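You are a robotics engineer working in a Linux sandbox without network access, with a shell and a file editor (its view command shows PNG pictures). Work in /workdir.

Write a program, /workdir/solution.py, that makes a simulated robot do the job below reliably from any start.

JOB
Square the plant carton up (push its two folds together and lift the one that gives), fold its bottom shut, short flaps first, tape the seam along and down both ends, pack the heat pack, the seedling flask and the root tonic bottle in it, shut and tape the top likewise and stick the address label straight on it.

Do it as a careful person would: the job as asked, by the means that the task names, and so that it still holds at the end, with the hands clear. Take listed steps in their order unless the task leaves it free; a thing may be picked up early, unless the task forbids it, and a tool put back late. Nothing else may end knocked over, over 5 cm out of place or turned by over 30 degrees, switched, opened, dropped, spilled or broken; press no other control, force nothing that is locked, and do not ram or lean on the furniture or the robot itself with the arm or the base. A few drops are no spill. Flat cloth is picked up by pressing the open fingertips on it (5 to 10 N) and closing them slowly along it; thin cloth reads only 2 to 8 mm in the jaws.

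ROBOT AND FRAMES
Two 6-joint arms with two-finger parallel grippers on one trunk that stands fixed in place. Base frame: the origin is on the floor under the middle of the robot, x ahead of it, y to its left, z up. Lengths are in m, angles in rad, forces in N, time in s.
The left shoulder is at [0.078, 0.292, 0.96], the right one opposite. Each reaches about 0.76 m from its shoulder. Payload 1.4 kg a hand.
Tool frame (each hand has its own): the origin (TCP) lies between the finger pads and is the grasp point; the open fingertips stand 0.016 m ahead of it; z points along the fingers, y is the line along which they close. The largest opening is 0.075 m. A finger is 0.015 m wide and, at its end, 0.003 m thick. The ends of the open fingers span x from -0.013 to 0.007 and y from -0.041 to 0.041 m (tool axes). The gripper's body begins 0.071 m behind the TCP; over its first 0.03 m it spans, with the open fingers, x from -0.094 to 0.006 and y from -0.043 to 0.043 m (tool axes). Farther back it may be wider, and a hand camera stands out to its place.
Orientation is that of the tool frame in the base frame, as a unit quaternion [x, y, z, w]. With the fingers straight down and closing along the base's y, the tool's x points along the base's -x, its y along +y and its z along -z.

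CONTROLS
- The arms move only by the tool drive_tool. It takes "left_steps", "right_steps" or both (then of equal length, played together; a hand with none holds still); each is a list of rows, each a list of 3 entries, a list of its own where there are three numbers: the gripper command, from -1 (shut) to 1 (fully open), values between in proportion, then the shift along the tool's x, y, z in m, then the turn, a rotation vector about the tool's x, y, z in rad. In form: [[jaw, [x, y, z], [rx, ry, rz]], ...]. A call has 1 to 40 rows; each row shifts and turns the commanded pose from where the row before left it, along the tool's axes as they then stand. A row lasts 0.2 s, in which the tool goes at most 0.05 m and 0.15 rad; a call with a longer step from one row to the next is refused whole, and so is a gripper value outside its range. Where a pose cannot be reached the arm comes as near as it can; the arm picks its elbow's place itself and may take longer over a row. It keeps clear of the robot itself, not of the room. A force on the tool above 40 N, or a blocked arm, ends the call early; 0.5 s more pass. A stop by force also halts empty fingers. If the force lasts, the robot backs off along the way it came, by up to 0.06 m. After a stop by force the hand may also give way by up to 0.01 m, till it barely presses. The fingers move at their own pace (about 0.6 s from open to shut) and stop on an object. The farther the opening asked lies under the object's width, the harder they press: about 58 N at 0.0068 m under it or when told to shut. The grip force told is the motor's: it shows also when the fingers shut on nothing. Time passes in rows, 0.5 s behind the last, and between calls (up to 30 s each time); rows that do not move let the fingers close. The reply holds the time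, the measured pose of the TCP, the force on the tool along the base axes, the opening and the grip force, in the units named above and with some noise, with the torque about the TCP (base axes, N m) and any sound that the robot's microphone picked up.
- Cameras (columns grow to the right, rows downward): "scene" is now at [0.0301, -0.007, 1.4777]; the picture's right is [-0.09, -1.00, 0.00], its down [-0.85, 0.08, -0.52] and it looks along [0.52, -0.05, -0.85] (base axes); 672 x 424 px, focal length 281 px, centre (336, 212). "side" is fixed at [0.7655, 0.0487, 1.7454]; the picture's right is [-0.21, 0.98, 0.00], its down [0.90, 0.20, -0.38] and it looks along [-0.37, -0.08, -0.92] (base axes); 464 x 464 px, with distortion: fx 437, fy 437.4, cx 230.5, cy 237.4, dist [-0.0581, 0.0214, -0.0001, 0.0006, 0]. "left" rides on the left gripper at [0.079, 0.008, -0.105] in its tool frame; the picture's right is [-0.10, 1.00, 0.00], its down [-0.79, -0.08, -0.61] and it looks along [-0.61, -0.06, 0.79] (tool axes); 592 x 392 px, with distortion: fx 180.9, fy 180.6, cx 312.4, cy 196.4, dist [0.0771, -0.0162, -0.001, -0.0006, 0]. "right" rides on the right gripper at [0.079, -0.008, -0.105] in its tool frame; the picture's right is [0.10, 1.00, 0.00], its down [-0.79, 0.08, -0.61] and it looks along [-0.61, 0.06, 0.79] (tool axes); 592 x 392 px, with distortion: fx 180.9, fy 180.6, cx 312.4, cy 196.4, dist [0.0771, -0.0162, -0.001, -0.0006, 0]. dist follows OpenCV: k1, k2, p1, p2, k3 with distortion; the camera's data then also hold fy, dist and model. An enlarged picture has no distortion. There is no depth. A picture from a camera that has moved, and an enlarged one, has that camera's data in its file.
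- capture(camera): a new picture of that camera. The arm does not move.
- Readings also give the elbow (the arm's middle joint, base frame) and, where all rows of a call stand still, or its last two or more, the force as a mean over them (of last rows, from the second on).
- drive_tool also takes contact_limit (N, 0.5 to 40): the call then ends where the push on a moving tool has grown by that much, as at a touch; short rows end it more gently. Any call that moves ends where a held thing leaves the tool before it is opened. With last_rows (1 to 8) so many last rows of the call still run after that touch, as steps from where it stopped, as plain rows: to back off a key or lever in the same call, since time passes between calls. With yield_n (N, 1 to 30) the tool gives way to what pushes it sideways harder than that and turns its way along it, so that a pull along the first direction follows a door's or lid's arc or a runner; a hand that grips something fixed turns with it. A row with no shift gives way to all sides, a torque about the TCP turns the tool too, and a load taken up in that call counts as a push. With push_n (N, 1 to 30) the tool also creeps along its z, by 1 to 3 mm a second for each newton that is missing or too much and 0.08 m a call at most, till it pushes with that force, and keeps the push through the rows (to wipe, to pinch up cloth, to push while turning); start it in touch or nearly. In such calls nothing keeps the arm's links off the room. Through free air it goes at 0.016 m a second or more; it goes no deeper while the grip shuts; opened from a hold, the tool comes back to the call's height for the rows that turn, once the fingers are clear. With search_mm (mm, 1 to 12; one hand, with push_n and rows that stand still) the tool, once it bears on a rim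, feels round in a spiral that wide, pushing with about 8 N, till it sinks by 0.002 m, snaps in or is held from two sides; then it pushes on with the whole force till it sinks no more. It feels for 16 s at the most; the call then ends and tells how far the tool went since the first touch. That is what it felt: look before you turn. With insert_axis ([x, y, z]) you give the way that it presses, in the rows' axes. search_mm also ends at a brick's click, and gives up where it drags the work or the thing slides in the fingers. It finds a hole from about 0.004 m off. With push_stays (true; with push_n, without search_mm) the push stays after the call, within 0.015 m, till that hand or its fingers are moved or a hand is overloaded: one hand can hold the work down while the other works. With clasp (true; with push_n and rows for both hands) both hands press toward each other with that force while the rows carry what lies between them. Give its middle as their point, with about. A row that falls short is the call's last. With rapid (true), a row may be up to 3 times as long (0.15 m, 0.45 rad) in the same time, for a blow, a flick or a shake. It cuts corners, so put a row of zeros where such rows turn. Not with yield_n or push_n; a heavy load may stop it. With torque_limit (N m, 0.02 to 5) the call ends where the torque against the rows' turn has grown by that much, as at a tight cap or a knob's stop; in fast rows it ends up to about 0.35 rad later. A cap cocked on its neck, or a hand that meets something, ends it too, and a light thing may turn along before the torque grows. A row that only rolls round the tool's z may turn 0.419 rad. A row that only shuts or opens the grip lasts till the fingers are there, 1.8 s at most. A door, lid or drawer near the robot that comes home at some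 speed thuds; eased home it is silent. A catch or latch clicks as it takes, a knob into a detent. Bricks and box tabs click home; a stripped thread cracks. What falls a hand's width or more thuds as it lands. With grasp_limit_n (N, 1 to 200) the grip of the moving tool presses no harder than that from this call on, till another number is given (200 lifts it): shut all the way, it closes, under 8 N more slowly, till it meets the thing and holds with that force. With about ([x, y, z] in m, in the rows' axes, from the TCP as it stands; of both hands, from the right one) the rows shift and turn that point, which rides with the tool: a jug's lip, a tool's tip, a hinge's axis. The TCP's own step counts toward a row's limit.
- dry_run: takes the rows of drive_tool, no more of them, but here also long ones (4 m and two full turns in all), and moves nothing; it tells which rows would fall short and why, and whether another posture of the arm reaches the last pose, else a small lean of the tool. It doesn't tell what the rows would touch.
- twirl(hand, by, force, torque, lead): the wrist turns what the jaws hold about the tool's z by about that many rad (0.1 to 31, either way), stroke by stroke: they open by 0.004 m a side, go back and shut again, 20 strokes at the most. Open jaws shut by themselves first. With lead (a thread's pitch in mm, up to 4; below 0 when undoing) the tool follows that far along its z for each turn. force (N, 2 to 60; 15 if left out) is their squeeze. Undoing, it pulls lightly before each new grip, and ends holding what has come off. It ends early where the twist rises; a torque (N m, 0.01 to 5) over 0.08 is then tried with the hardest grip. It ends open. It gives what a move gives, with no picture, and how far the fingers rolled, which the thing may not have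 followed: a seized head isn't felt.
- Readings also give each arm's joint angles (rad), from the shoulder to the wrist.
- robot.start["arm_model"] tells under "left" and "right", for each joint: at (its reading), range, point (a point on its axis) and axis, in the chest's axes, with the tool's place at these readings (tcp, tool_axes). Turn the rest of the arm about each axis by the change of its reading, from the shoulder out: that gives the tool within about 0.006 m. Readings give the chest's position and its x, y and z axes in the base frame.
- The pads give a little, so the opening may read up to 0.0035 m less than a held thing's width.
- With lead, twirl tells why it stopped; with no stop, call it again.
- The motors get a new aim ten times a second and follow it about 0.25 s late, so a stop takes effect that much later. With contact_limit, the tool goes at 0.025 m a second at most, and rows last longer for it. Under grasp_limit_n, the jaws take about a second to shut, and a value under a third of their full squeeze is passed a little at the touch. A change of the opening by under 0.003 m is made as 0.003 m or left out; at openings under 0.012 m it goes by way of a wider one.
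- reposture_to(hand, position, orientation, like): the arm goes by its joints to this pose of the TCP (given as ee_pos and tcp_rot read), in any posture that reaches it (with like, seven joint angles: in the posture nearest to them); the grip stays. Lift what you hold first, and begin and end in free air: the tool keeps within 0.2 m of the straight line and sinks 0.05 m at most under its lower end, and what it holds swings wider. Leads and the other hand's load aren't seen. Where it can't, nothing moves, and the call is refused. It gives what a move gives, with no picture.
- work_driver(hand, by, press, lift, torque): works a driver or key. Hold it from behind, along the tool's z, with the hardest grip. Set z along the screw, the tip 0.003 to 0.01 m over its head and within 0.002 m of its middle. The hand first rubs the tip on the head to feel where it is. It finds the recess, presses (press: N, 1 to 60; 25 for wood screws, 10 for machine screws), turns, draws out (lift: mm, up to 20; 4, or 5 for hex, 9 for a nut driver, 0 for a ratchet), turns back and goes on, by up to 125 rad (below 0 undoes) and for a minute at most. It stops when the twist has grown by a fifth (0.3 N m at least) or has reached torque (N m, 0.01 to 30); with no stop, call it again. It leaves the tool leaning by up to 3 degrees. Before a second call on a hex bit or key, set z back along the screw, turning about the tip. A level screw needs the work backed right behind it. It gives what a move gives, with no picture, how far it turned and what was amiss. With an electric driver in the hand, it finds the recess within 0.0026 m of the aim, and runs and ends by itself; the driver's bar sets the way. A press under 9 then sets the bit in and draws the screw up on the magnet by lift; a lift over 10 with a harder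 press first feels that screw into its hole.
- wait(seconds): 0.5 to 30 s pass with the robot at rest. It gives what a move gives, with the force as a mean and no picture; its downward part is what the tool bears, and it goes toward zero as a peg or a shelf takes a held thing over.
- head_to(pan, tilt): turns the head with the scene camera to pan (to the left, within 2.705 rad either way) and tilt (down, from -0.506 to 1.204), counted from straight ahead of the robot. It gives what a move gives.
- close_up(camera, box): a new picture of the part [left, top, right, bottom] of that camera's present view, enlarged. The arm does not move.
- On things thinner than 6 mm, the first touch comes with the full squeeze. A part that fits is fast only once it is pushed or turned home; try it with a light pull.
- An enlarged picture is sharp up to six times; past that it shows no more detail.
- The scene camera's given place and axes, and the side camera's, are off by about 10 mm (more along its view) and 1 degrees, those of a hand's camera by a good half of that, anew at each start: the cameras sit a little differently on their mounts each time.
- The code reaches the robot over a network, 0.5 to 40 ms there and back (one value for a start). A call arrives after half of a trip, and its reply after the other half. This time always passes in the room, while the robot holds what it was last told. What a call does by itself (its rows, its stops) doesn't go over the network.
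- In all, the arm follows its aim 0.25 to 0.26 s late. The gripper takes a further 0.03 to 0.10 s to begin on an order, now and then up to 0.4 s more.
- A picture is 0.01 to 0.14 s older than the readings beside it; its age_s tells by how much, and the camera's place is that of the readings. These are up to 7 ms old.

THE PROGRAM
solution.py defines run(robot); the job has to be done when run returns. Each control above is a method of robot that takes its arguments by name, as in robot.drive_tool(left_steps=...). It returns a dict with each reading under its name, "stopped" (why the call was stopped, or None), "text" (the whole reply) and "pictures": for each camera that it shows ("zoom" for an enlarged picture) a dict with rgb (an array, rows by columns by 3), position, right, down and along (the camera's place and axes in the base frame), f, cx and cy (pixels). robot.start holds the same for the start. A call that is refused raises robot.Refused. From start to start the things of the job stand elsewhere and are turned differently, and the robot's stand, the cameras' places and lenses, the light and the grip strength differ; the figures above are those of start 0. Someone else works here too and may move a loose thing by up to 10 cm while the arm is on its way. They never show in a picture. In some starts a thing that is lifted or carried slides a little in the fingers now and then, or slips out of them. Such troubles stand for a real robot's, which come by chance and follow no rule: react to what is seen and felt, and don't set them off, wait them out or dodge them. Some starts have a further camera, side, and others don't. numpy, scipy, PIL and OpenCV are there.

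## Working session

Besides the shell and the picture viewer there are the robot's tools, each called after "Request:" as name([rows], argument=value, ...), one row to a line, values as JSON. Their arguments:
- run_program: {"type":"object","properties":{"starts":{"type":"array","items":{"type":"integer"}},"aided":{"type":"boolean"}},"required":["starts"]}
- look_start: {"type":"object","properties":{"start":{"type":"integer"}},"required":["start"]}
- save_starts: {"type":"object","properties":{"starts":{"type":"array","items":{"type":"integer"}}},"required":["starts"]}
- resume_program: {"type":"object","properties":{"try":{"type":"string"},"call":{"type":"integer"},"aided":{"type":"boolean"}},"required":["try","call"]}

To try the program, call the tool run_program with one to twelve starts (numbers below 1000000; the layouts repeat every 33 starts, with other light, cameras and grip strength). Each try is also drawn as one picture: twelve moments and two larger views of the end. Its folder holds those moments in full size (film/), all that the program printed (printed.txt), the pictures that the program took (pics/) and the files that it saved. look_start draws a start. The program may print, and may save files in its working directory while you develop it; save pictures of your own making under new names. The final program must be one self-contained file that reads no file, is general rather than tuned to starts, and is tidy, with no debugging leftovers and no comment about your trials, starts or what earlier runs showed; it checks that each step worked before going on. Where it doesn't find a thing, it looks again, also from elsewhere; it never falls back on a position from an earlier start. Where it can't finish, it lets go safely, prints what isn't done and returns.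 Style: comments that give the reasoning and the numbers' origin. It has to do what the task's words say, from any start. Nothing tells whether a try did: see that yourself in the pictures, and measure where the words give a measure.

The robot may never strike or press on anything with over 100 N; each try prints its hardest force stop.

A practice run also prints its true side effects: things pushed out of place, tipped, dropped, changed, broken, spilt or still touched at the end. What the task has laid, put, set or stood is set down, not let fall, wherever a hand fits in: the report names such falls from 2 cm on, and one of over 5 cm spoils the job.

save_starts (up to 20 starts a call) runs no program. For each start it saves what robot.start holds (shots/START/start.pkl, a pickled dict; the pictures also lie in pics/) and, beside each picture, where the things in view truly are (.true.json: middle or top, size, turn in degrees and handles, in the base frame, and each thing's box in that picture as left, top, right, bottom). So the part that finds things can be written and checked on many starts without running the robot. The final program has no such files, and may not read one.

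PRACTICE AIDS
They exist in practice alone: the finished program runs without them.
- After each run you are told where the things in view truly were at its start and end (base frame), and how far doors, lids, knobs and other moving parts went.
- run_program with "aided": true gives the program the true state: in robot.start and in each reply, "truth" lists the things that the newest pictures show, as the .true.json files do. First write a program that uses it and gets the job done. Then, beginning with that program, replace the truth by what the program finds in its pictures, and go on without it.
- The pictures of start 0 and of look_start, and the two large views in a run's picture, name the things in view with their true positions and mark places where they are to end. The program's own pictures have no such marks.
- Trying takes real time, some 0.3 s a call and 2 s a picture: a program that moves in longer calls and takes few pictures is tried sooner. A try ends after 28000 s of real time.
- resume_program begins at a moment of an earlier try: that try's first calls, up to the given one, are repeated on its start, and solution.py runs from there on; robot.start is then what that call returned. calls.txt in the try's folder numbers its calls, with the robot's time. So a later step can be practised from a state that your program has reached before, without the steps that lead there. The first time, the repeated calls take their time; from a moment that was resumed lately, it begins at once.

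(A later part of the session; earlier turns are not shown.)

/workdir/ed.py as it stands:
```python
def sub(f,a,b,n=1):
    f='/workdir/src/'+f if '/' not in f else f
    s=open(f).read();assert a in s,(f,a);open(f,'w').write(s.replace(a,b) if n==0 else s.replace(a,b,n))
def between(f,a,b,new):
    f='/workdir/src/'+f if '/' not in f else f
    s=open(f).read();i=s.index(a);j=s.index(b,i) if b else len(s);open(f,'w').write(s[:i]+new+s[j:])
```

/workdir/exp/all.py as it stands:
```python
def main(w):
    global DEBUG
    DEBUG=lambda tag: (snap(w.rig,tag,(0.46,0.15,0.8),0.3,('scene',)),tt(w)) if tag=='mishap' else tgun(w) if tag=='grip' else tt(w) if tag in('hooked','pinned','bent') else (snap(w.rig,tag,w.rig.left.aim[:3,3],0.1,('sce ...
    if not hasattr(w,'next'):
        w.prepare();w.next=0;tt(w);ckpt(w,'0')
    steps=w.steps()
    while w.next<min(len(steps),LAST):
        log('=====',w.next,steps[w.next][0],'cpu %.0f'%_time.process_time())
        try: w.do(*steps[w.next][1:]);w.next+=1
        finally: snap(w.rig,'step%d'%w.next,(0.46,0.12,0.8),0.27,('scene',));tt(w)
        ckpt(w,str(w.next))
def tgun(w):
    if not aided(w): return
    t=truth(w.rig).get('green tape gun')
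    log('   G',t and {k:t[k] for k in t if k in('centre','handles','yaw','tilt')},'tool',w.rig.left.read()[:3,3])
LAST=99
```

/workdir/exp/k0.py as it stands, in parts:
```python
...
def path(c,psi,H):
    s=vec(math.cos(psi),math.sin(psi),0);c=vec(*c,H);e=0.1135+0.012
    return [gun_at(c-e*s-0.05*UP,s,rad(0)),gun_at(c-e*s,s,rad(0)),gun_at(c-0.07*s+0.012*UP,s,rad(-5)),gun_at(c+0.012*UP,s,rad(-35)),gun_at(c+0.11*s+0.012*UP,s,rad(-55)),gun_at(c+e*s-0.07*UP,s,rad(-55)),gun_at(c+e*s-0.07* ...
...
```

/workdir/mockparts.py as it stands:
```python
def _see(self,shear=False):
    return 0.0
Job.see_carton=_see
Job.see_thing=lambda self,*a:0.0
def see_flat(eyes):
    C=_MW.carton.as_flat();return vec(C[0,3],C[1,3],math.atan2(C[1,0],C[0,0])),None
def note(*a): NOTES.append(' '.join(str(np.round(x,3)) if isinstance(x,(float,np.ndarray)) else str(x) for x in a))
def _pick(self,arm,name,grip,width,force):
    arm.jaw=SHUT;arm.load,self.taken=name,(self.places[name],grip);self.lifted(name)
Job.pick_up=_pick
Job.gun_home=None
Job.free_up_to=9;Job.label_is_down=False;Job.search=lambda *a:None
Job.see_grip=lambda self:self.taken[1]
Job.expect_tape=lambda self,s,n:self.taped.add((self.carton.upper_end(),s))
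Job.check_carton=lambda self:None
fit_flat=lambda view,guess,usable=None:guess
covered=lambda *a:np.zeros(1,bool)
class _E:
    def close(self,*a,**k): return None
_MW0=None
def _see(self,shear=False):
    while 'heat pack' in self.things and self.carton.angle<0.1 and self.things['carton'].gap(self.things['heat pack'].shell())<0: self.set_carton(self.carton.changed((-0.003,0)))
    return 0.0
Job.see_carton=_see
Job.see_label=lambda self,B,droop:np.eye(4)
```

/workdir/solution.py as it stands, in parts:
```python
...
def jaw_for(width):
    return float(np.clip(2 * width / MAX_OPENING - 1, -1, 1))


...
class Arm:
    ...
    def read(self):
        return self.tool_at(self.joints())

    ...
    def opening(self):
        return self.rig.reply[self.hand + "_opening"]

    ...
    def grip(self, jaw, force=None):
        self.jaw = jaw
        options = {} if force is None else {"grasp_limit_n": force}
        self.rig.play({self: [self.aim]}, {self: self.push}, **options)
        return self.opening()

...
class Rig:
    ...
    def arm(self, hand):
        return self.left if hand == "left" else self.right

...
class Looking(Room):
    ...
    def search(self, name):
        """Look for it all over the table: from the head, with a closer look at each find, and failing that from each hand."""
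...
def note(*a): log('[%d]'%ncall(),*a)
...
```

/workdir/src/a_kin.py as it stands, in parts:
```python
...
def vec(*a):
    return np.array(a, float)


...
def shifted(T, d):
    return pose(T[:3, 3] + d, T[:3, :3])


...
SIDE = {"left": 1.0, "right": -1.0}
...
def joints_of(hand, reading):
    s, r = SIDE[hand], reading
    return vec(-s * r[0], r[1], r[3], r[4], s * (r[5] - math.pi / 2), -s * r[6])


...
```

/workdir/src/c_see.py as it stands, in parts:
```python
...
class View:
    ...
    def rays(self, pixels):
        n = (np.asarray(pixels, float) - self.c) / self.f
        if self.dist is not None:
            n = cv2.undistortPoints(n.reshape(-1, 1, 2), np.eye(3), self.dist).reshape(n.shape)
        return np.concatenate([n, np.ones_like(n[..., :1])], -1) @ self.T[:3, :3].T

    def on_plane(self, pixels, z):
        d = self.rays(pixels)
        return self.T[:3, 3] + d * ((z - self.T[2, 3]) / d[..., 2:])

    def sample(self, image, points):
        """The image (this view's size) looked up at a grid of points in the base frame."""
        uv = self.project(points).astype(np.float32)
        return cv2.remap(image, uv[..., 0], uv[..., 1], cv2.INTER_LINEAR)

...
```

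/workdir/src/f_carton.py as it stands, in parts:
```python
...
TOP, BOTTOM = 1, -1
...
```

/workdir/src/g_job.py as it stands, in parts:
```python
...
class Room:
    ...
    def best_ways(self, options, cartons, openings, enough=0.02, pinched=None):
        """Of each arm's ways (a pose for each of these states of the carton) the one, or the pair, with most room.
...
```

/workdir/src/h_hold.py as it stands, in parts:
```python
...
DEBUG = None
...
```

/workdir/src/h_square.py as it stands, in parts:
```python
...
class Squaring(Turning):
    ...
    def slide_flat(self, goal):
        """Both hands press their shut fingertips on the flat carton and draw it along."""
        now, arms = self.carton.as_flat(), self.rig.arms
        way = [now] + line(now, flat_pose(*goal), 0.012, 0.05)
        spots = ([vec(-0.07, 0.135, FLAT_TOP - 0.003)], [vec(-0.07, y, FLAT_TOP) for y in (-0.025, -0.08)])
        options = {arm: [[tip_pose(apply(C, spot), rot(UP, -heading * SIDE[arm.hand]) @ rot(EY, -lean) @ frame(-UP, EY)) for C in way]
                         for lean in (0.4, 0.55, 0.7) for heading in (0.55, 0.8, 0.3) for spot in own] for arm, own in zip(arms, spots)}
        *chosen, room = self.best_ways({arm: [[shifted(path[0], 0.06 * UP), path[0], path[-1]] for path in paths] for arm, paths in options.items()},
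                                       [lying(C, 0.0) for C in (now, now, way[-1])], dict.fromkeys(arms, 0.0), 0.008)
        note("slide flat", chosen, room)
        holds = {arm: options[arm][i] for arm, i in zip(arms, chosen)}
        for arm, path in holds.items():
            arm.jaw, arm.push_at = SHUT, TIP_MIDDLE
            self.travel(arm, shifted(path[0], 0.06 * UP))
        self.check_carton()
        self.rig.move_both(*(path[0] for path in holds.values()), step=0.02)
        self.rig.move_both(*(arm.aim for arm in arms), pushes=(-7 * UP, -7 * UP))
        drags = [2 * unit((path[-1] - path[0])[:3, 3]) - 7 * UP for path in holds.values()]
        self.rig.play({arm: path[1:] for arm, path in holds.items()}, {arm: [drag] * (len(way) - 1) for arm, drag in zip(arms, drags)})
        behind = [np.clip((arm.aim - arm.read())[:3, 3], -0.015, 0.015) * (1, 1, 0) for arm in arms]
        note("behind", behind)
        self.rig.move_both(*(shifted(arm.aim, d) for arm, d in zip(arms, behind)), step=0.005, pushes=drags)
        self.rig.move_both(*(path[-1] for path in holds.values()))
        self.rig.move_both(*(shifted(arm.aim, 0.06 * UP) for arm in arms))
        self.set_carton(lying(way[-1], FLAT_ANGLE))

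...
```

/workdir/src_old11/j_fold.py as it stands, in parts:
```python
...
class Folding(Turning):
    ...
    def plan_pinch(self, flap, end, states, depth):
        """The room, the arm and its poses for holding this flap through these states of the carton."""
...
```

View /workdir/runs/111_start99/film.png

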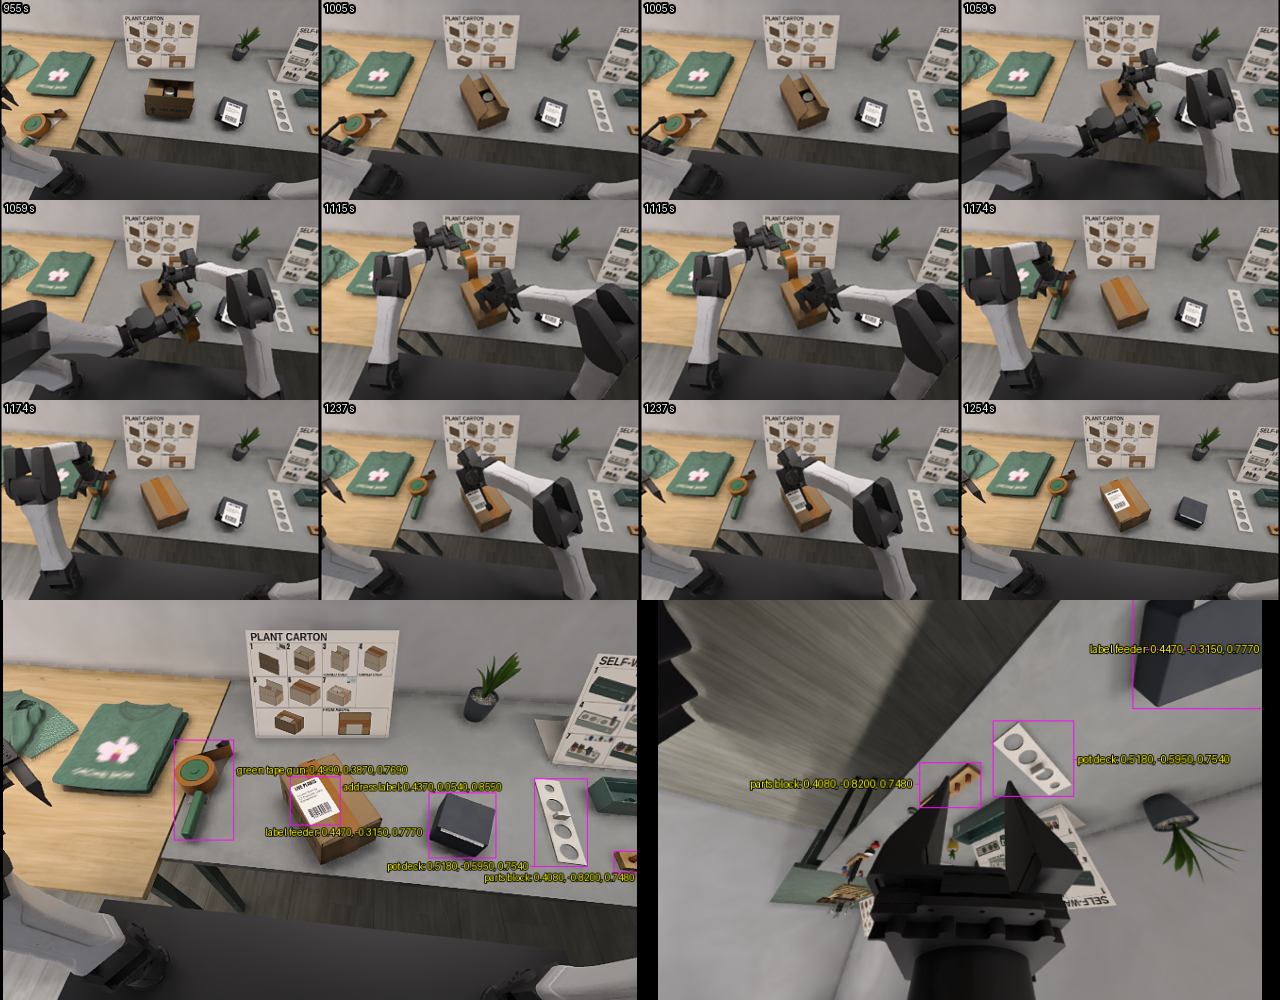

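```bash
cd /workdir; sed -n 110,140p src/h_hold.py; sed -n 1,14p src/h_hold.py; sed -n 1,30p src/a_kin.py
```

```text
            self.set_carton(before)

    def plan_pinch(self, flap, end, states, depth):
        """The room, the arm and its poses for holding this flap through these states of the carton."""
        frames = [flap_frame(c, flap, end) for c in states]
        ways, best = [[F @ grip for F in frames] for grip in flap_grips(depth, flap)], (-1.0,)
        free = self.carton_room(states[2::2]) + 0.005
        for arm in self.rig.arms:
            i, room = self.best_ways({arm: [[way[0] @ STAND_OFF, *way[::4], off_flap(way[-1], frames[-1])] for way in ways]},
                                     [states[0], *states[::4], states[-1]], {arm: BOARD}, pinched=(flap, end))
            note("pinch", flap, arm.hand, i, room)
            best = max(best, (min(room, free), arm, ways[i]), key=lambda b: b[0])
        return best

    def pinch_flap(self, arm, T, flap, end):
        """The flap may be bent a little, so the jaws come as wide open as there is room for."""
        opening = next((width for width in (0.07, 0.055) if
                        self.room_on(arm, [T @ STAND_OFF, T], [self.carton] * 2, width, 0.01, (flap, end)) > 0.01), 0.04)
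        arm.jaw, arm.push_at = jaw_for(opening), np.zeros(3)
        self.park(self.other(arm))
        self.travel(arm, T @ STAND_OFF)
        self.check_carton()
        arm.move(T)
        arm.settle(0.002)
        note("pinch", opening, arm.grip(jaw_for(0.0015), 10), self.rig.reply[arm.hand + "_gripper_force"])
        if not arm.is_squeezing():
            raise Mishap("the jaws missed the flap")

    def leave_flap(self, arm, carton, flap, opening=0.04):
        """Let go, and draw the whole hand clear of the carton, which stands like this now."""
        arm.grip(jaw_for(opening))


# ------------------------------------------- watching the carton and sliding it

SHORT_FLAPS, LONG_FLAPS = (RIGHT, LEFT), (FRONT, BACK)
# Where the arms' reach and their joints' ranges serve each part of the work best.
FOLDING_SPOT, TAPING_SPOT, TIPPING_SPOT, PACKING_SPOT = vec(0.48, 0.0), vec(0.445, 0.03), vec(0.50, 0.0), vec(0.46, 0.01)
TAPING_HEADING = rad(30)        # of the seam: the gun arm passes on its left, the holding arm on its right
STAND_OFF = pose((0, 0, -0.04))         # in the tool's frame: from where a flap is approached
TIP_CORNER = {1: vec(0.007, 0, TIP), -1: vec(-0.0065, 0, TIP)}       # on the camera's side and on the other; the pads grip there
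DEBUG = None


def level_frame(carton, axis=0):
import copy
import math
import re
from functools import partial

import numpy as np
import cv2
from scipy.optimize import least_squares
from scipy.spatial.transform import Rotation

# ------------------------------------------------------------------ geometry

UP = np.array([0.0, 0.0, 1.0])
EX = np.array([1.0, 0.0, 0.0])
EY = np.array([0.0, 1.0, 0.0])
rad = math.radians


def vec(*a):
    return np.array(a, float)


def unit(v):
    v = np.asarray(v, float)
    return v / np.linalg.norm(v)


def rot(axis, angle):
    return cv2.Rodrigues(unit(axis) * angle)[0]
```

```bash
cd /workdir; cat > final <<'EOF'
#!/usr/bin/env python3
# builds the final single file: ./final [out]   (default solution.py)
import sys,glob,ast,os,re
os.chdir('/workdir')
head=open('src/head.txt').read() if os.path.exists('src/head.txt') else ''
s=head+''.join(open(f).read() for f in sorted(glob.glob('src/[a-z]_*.py')))
tree=ast.parse(s);drop=set()
for n in ast.walk(tree):
    if isinstance(n,ast.Expr) and isinstance(n.value,ast.Call) and getattr(n.value.func,'id','')=='note' \
       or isinstance(n,ast.If) and getattr(n.test,'id','')=='DEBUG' \
       or isinstance(n,ast.Assign) and getattr(n.targets[0],'id','')=='DEBUG':
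        drop|=set(range(n.lineno,n.end_lineno+1))
s=''.join(l for i,l in enumerate(s.splitlines(True),1) if i not in drop)
s=re.sub(r'\n{4,}','\n\n\n',s)
tree=ast.parse(s)
assert not re.search(r'\bnote\(|DEBUG',s)
# unused names
loads={n.id for n in ast.walk(tree) if isinstance(n,ast.Name) and isinstance(n.ctx,ast.Load)}|{n.attr for n in ast.walk(tree) if isinstance(n,ast.Attribute) and isinstance(n.ctx,ast.Load)}
for n in ast.walk(tree):
    if isinstance(n,(ast.FunctionDef,ast.ClassDef)) and n.name not in loads and not n.name.startswith('__') and n.name!='run': print('unused def',n.name,n.lineno)
    if isinstance(n,ast.Attribute) and isinstance(n.ctx,ast.Store) and n.attr not in loads: print('unused attr',n.attr,n.lineno)
    if isinstance(n,ast.FunctionDef):
        L={m.id for m in ast.walk(n) if isinstance(m,ast.Name) and isinstance(m.ctx,ast.Load)}
        for m in ast.walk(n):
            if isinstance(m,ast.Name) and isinstance(m.ctx,ast.Store) and m.id not in L and m.id!='_': print('unused local',n.name,m.id,m.lineno)
        for a in n.args.args:
            if a.arg not in L and a.arg not in('self','_'): print('unused arg',n.name,a.arg,n.lineno)
for n in tree.body:
    if isinstance(n,ast.Assign):
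        for m in ast.walk(n):
            if isinstance(m,ast.Name) and isinstance(m.ctx,ast.Store) and m.id not in loads: print('unused const',m.id,m.lineno)
    if isinstance(n,(ast.Import,ast.ImportFrom)):
        for a in n.names:
            if (a.asname or a.name) not in loads: print('unused import',a.name)
import builtins
stores={n.id for n in ast.walk(tree) if isinstance(n,ast.Name) and isinstance(n.ctx,ast.Store)}|{n.name for n in ast.walk(tree) if isinstance(n,(ast.FunctionDef,ast.ClassDef,ast.ExceptHandler))}|{n.arg for n in ast.walk(tree) if isinstance(n,ast.arg)}|{a.asname or a.name for n in ast.walk(tree) if isinstance(n,(ast.Import,ast.ImportFrom)) for a in n.names}
for n in ast.walk(tree):
    if isinstance(n,ast.Name) and n.id not in stores and not hasattr(builtins,n.id): print('UNDEFINED',n.id,n.lineno)
out=sys.argv[1] if len(sys.argv)>1 else 'solution.py'
open(out,'w').write(s);print(out,s.count('\n'),'lines; longest',max(map(len,s.splitlines())))
EOF
chmod +x final
python3 - <<'EOF'
exec(open('ed.py').read())
sub('src/h_hold.py','''        note("pinch", opening, arm.grip(jaw_for(0.0015), 10), self.rig.reply[arm.hand + "_gripper_force"])
''','''        arm.grip(jaw_for(0.0015), 10)
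        note("pinch", opening, arm.opening(), self.rig.reply[arm.hand + "_gripper_force"])
''')
EOF
./final /tmp/final.py
```

```text
unused def joints_of 96
unused def reading_of 101
unused def on_plane 431
unused local lost place 1321
unused local slide_flat room 1781
unused local right_carton room 1988
unused local crease_long_flap room 2012
unused import least_squares
/tmp/final.py 2841 lines; longest 149
```

```bash
cd /workdir; grep -n "joints_of\|reading_of\|on_plane\|least_squares" src/*.py mockparts.py mj tools.py | cut -c1-140; sed -n 1315,1325p /tmp/final.py; sed -n 1776,1786p /tmp/final.py; sed -n 1984,1992p /tmp/final.py; sed -n 2006,2022p /tmp/final.py
```

```text
src/a_kin.py:8:from scipy.optimize import least_squares
src/a_kin.py:96:def joints_of(hand, reading):
src/a_kin.py:101:def reading_of(hand, q):
src/c_see.py:39:    def on_plane(self, pixels, z):
            raise Mishap("the jaws missed the %s" % name)
        arm.load, self.taken = name, (self.places[name], grip)
        self.lifted(name)

    def lost(self, arm):
        """What the hand held has slipped out of it."""
        name, (place, grip), arm.load, arm.weight = arm.load, self.taken, None, 0.0
        self.held[arm.hand] = np.zeros((0, 4))
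        T = arm.aim @ inv(grip)
        self.put(name, flat_pose(*T[:2, 3], yaw_of(T), FRAME_Z[name]))

        now, arms = self.carton.as_flat(), self.rig.arms
        way = [now] + line(now, flat_pose(*goal), 0.012, 0.05)
        spots = ([vec(-0.07, 0.135, FLAT_TOP - 0.003)], [vec(-0.07, y, FLAT_TOP) for y in (-0.025, -0.08)])
        options = {arm: [[tip_pose(apply(C, spot), rot(UP, -heading * SIDE[arm.hand]) @ rot(EY, -lean) @ frame(-UP, EY)) for C in way]
                         for lean in (0.4, 0.55, 0.7) for heading in (0.55, 0.8, 0.3) for spot in own] for arm, own in zip(arms, spots)}
        *chosen, room = self.best_ways({arm: [[shifted(path[0], 0.06 * UP), path[0], path[-1]] for path in paths] for arm, paths in options.items()},
                                       [lying(C, 0.0) for C in (now, now, way[-1])], dict.fromkeys(arms, 0.0), 0.008)
        holds = {arm: options[arm][i] for arm, i in zip(arms, chosen)}
        for arm, path in holds.items():
            arm.jaw, arm.push_at = SHUT, TIP_MIDDLE
            self.travel(arm, shifted(path[0], 0.06 * UP))
        for s in np.linspace(0, 1, 17):
            R = rot(UP, s * s * wrap(heading + math.pi / 2 - heading_of(carton, 1))) @ rot(axis, s * math.pi / 2)
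            states.append(Carton(R @ carton.T[:3, :3], carton.T[:2, 3] + s * (np.asarray(xy) - carton.T[:2, 3]), carton.angle, carton.flaps))
            states[-1].flaps[TOP][flap] = rad(24) * s
        room, arm, way = self.plan_pinch(flap, TOP, states, 0.02)
        upright = with_flaps(states[-1], [flap], 0.0)
        self.pinch_flap(arm, way[0], flap, TOP)
        self.set_carton(carton, upright)
        self.rig.play({arm: way[1:9]})
            states = [self.carton] + slid(self.carton, *place, 8)
            states += [with_flaps(states[-1], [flap], angle) for angle in angles]
            states += slid(states[-1], *(goal or place), 8)
            best = max(best, (*self.plan_pinch(flap, self.carton.upper_end(), states, 0.015), states), key=lambda b: b[0])
            if best[0] > 0.013:
                break
        room, arm, way, states = best
        self.pinch_flap(arm, way[0], flap, self.carton.upper_end())
        arm.move(*way[1:9], step=0.012, turn=0.06)
        arm.move(arm.aim, push=-3 * UP)
        self.rig.play({arm: way[9:21]}, {arm: arm.push})
        if apart(arm.read(), arm.aim)[0] > 0.018:
            back = 9 + np.argmin(np.abs(np.array(angles[:12]) - rad(25)))
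            arm.move(*way[19:back - 1:-1])
            self.leave_flap(arm, states[back], flap, 0.03)
            raise Mishap("the hand was held up as it folded the flap")
        self.rig.call("wait", seconds=SET_TIME)
```

```bash
cd /workdir; sed -n 92,108p src/a_kin.py; sed -n 36,46p src/c_see.py; grep -ln "joints_of\|reading_of\|on_plane" exp/*.py tl tg dg mockrun 2>/dev/null | wc -l
```

```text
Q_HIGH = vec(2.58, 2.059, 3.054, 1.536, 1.536, 2.059)
TOOL_AT_ZERO = np.array([[0, 0, 1], [0, 1, 0], [-1, 0, 0]], float)


def joints_of(hand, reading):
    s, r = SIDE[hand], reading
    return vec(-s * r[0], r[1], r[3], r[4], s * (r[5] - math.pi / 2), -s * r[6])


def reading_of(hand, q):
    s = SIDE[hand]
    return [float(v) for v in (-s * q[0], q[1], 0.0, q[2], q[3], s * q[4] + math.pi / 2, -s * q[5])]


def chain(hand, q):
    """Tool pose, and a point and an axis of each joint."""
    R1 = rot(UP, q[0])
            n = cv2.undistortPoints(n.reshape(-1, 1, 2), np.eye(3), self.dist).reshape(n.shape)
        return np.concatenate([n, np.ones_like(n[..., :1])], -1) @ self.T[:3, :3].T

    def on_plane(self, pixels, z):
        d = self.rays(pixels)
        return self.T[:3, 3] + d * ((z - self.T[2, 3]) / d[..., 2:])

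    def sample(self, image, points):
        """The image (this view's size) looked up at a grid of points in the base frame."""
        uv = self.project(points).astype(np.float32)
        return cv2.remap(image, uv[..., 0], uv[..., 1], cv2.INTER_LINEAR)
2
```

```bash
cd /workdir; python3 - <<'EOF'
exec(open('ed.py').read())
a='''def joints_of(hand, reading):
    s, r = SIDE[hand], reading
    return vec(-s * r[0], r[1], r[3], r[4], s * (r[5] - math.pi / 2), -s * r[6])


def reading_of(hand, q):
    s = SIDE[hand]
    return [float(v) for v in (-s * q[0], q[1], 0.0, q[2], q[3], s * q[4] + math.pi / 2, -s * q[5])]


'''
sub('src/a_kin.py',a,'')
b='''    def on_plane(self, pixels, z):
        d = self.rays(pixels)
        return self.T[:3, 3] + d * ((z - self.T[2, 3]) / d[..., 2:])

'''
sub('src/c_see.py',b,'')
sub('src/a_kin.py','from scipy.optimize import least_squares\n','')
s=open('src/dev.py').read()
s+='from scipy.optimize import least_squares\n'+a+'def on_plane(self, pixels, z):\n    d = self.rays(pixels)\n    return self.T[:3, 3] + d * ((z - self.T[2, 3]) / d[..., 2:])\nView.on_plane=on_plane\n'
open('src/dev.py','w').write(s)
sub('src/g_job.py','name, (place, grip), arm.load','name, (_, grip), arm.load')
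sub('src/h_i_turn.py','room, arm, way = self.plan_pinch(flap, TOP','_, arm, way = self.plan_pinch(flap, TOP')
sub('src/j_fold.py','room, arm, way, states = best','_, arm, way, states = best')
sub('src/h_square.py','*chosen, room = self.best_ways','*chosen, _ = self.best_ways')
sub('src/h_square.py','note("slide flat", chosen, room)','note("slide flat", chosen, _)')
EOF
./final /tmp/final.py; grep -n "def rays\|\.rays(" src/*.py | cut -c1-100; ./mk exp/all.py; python3 -c "
used=[0,3,4,9,17,20,22,28,29,32,34,36,37,39,42,51,53,61,65,66,67,68,69,71,72,73,74,76,77,99,105]
print(sorted(set(u%33 for u in used)))
print([l for l in range(33) if l not in set(u%33 for u in used)])"
```

```text
unused def rays 414
unused local lost place 1306
unused local slide_flat room 1766
unused local right_carton room 1973
unused local crease_long_flap room 1997
/tmp/final.py 2826 lines; longest 149
src/c_see.py:33:    def rays(self, pixels):
src/dev.py:111:    d = self.rays(pixels)
[0, 1, 2, 3, 4, 5, 6, 7, 8, 9, 10, 11, 17, 18, 20, 22, 28, 29, 32]
[12, 13, 14, 15, 16, 19, 21, 23, 24, 25, 26, 27, 30, 31]Traceback (most recent call last):
  File "<stdin>", line 24, in <module>
  File "<string>", line 3, in sub
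AssertionError: ('src/g_job.py', 'name, (place, grip), arm.load')
```

```bash
cd /workdir; grep -n "name, (place, grip)" src/*.py | cut -c1-60; sed -n 31,39p src/c_see.py; python3 - <<'EOF'
exec(open('ed.py').read())
import glob
f=[f for f in glob.glob('src/*.py') if 'name, (place, grip), arm.load' in open(f).read()][0]
sub(f,'name, (place, grip), arm.load','name, (_, grip), arm.load')
sub('src/h_i_turn.py','room, arm, way = self.plan_pinch(flap, TOP','_, arm, way = self.plan_pinch(flap, TOP')
sub('src/j_fold.py','room, arm, way, states = best','_, arm, way, states = best')
sub('src/h_square.py','*chosen, room = self.best_ways','*chosen, _ = self.best_ways')
sub('src/h_square.py','note("slide flat", chosen, room)','note("slide flat", chosen, _)')
s=open('src/c_see.py').read()
i=s.index('    def rays(self');j=s.index('    def sample(')
r=s[i:j];open('src/c_see.py','w').write(s[:i]+s[j:])
import textwrap
open('src/dev.py','a').write(textwrap.dedent(r)+'View.rays=rays\n')
EOF
./final /tmp/final.py; ./mk exp/all.py
```

```text
src/g_look.py:32:        name, (place, grip), arm.load, arm.
        return n * self.f + self.c

    def rays(self, pixels):
        n = (np.asarray(pixels, float) - self.c) / self.f
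        if self.dist is not None:
            n = cv2.undistortPoints(n.reshape(-1, 1, 2), np.eye(3), self.dist).reshape(n.shape)
        return np.concatenate([n, np.ones_like(n[..., :1])], -1) @ self.T[:3, :3].T

    def sample(self, image, points):
unused def rays 414
unused local slide_flat room 1766
unused local right_carton room 1973
unused local crease_long_flap room 1997
/tmp/final.py 2826 lines; longest 149Traceback (most recent call last):
  File "<stdin>", line 5, in <module>
  File "<string>", line 3, in sub
AssertionError: ('src/h_i_turn.py', 'room, arm, way = self.plan_pinch(flap, TOP')
```

```bash
cd /workdir; python3 - <<'EOF'
exec(open('ed.py').read())
import glob
def anysub(a,b):
    fs=[f for f in glob.glob('src/*.py') if a in open(f).read()];assert len(fs)==1,(a,fs);sub(fs[0],a,b)
open('ed.py','a').write('''
def anysub(a,b):
    import glob
    fs=[f for f in glob.glob('src/*.py') if a in open(f).read()];assert len(fs)==1,(a,fs);sub(fs[0],a,b)
''')
anysub('room, arm, way = self.plan_pinch(flap, TOP','_, arm, way = self.plan_pinch(flap, TOP')
anysub('room, arm, way, states = best','_, arm, way, states = best')
anysub('*chosen, room = self.best_ways({arm: [[shifted(path[0], 0.06','*chosen, _ = self.best_ways({arm: [[shifted(path[0], 0.06')
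anysub('note("slide flat", chosen, room)','note("slide flat", chosen, _)')
s=open('src/c_see.py').read()
i=s.index('    def rays(self');j=s.index('    def sample(')
r=s[i:j];open('src/c_see.py','w').write(s[:i]+s[j:])
import textwrap
open('src/dev.py','a').write(textwrap.dedent(r)+'View.rays=rays\n')
EOF
./final /tmp/final.py; ./mk exp/all.py
timeout 500 ./mj 12 2>&1 | tail -5 | cut -c1-200
```

```text
/tmp/final.py 2820 lines; longest 149
12   lay the tape gun ready: take_gun left gun -0.027 
12   make room: set_down left flask 0.002 
12   square the carton up: overbend left own 0.019; bend_walls left own 0.018 
12   shut and tape the bottom: take_gun left gun -0.027 FAILED the roller has left the seam @tape>tape_seam>tape_first_end>expect_roller 
12 (22s)
```

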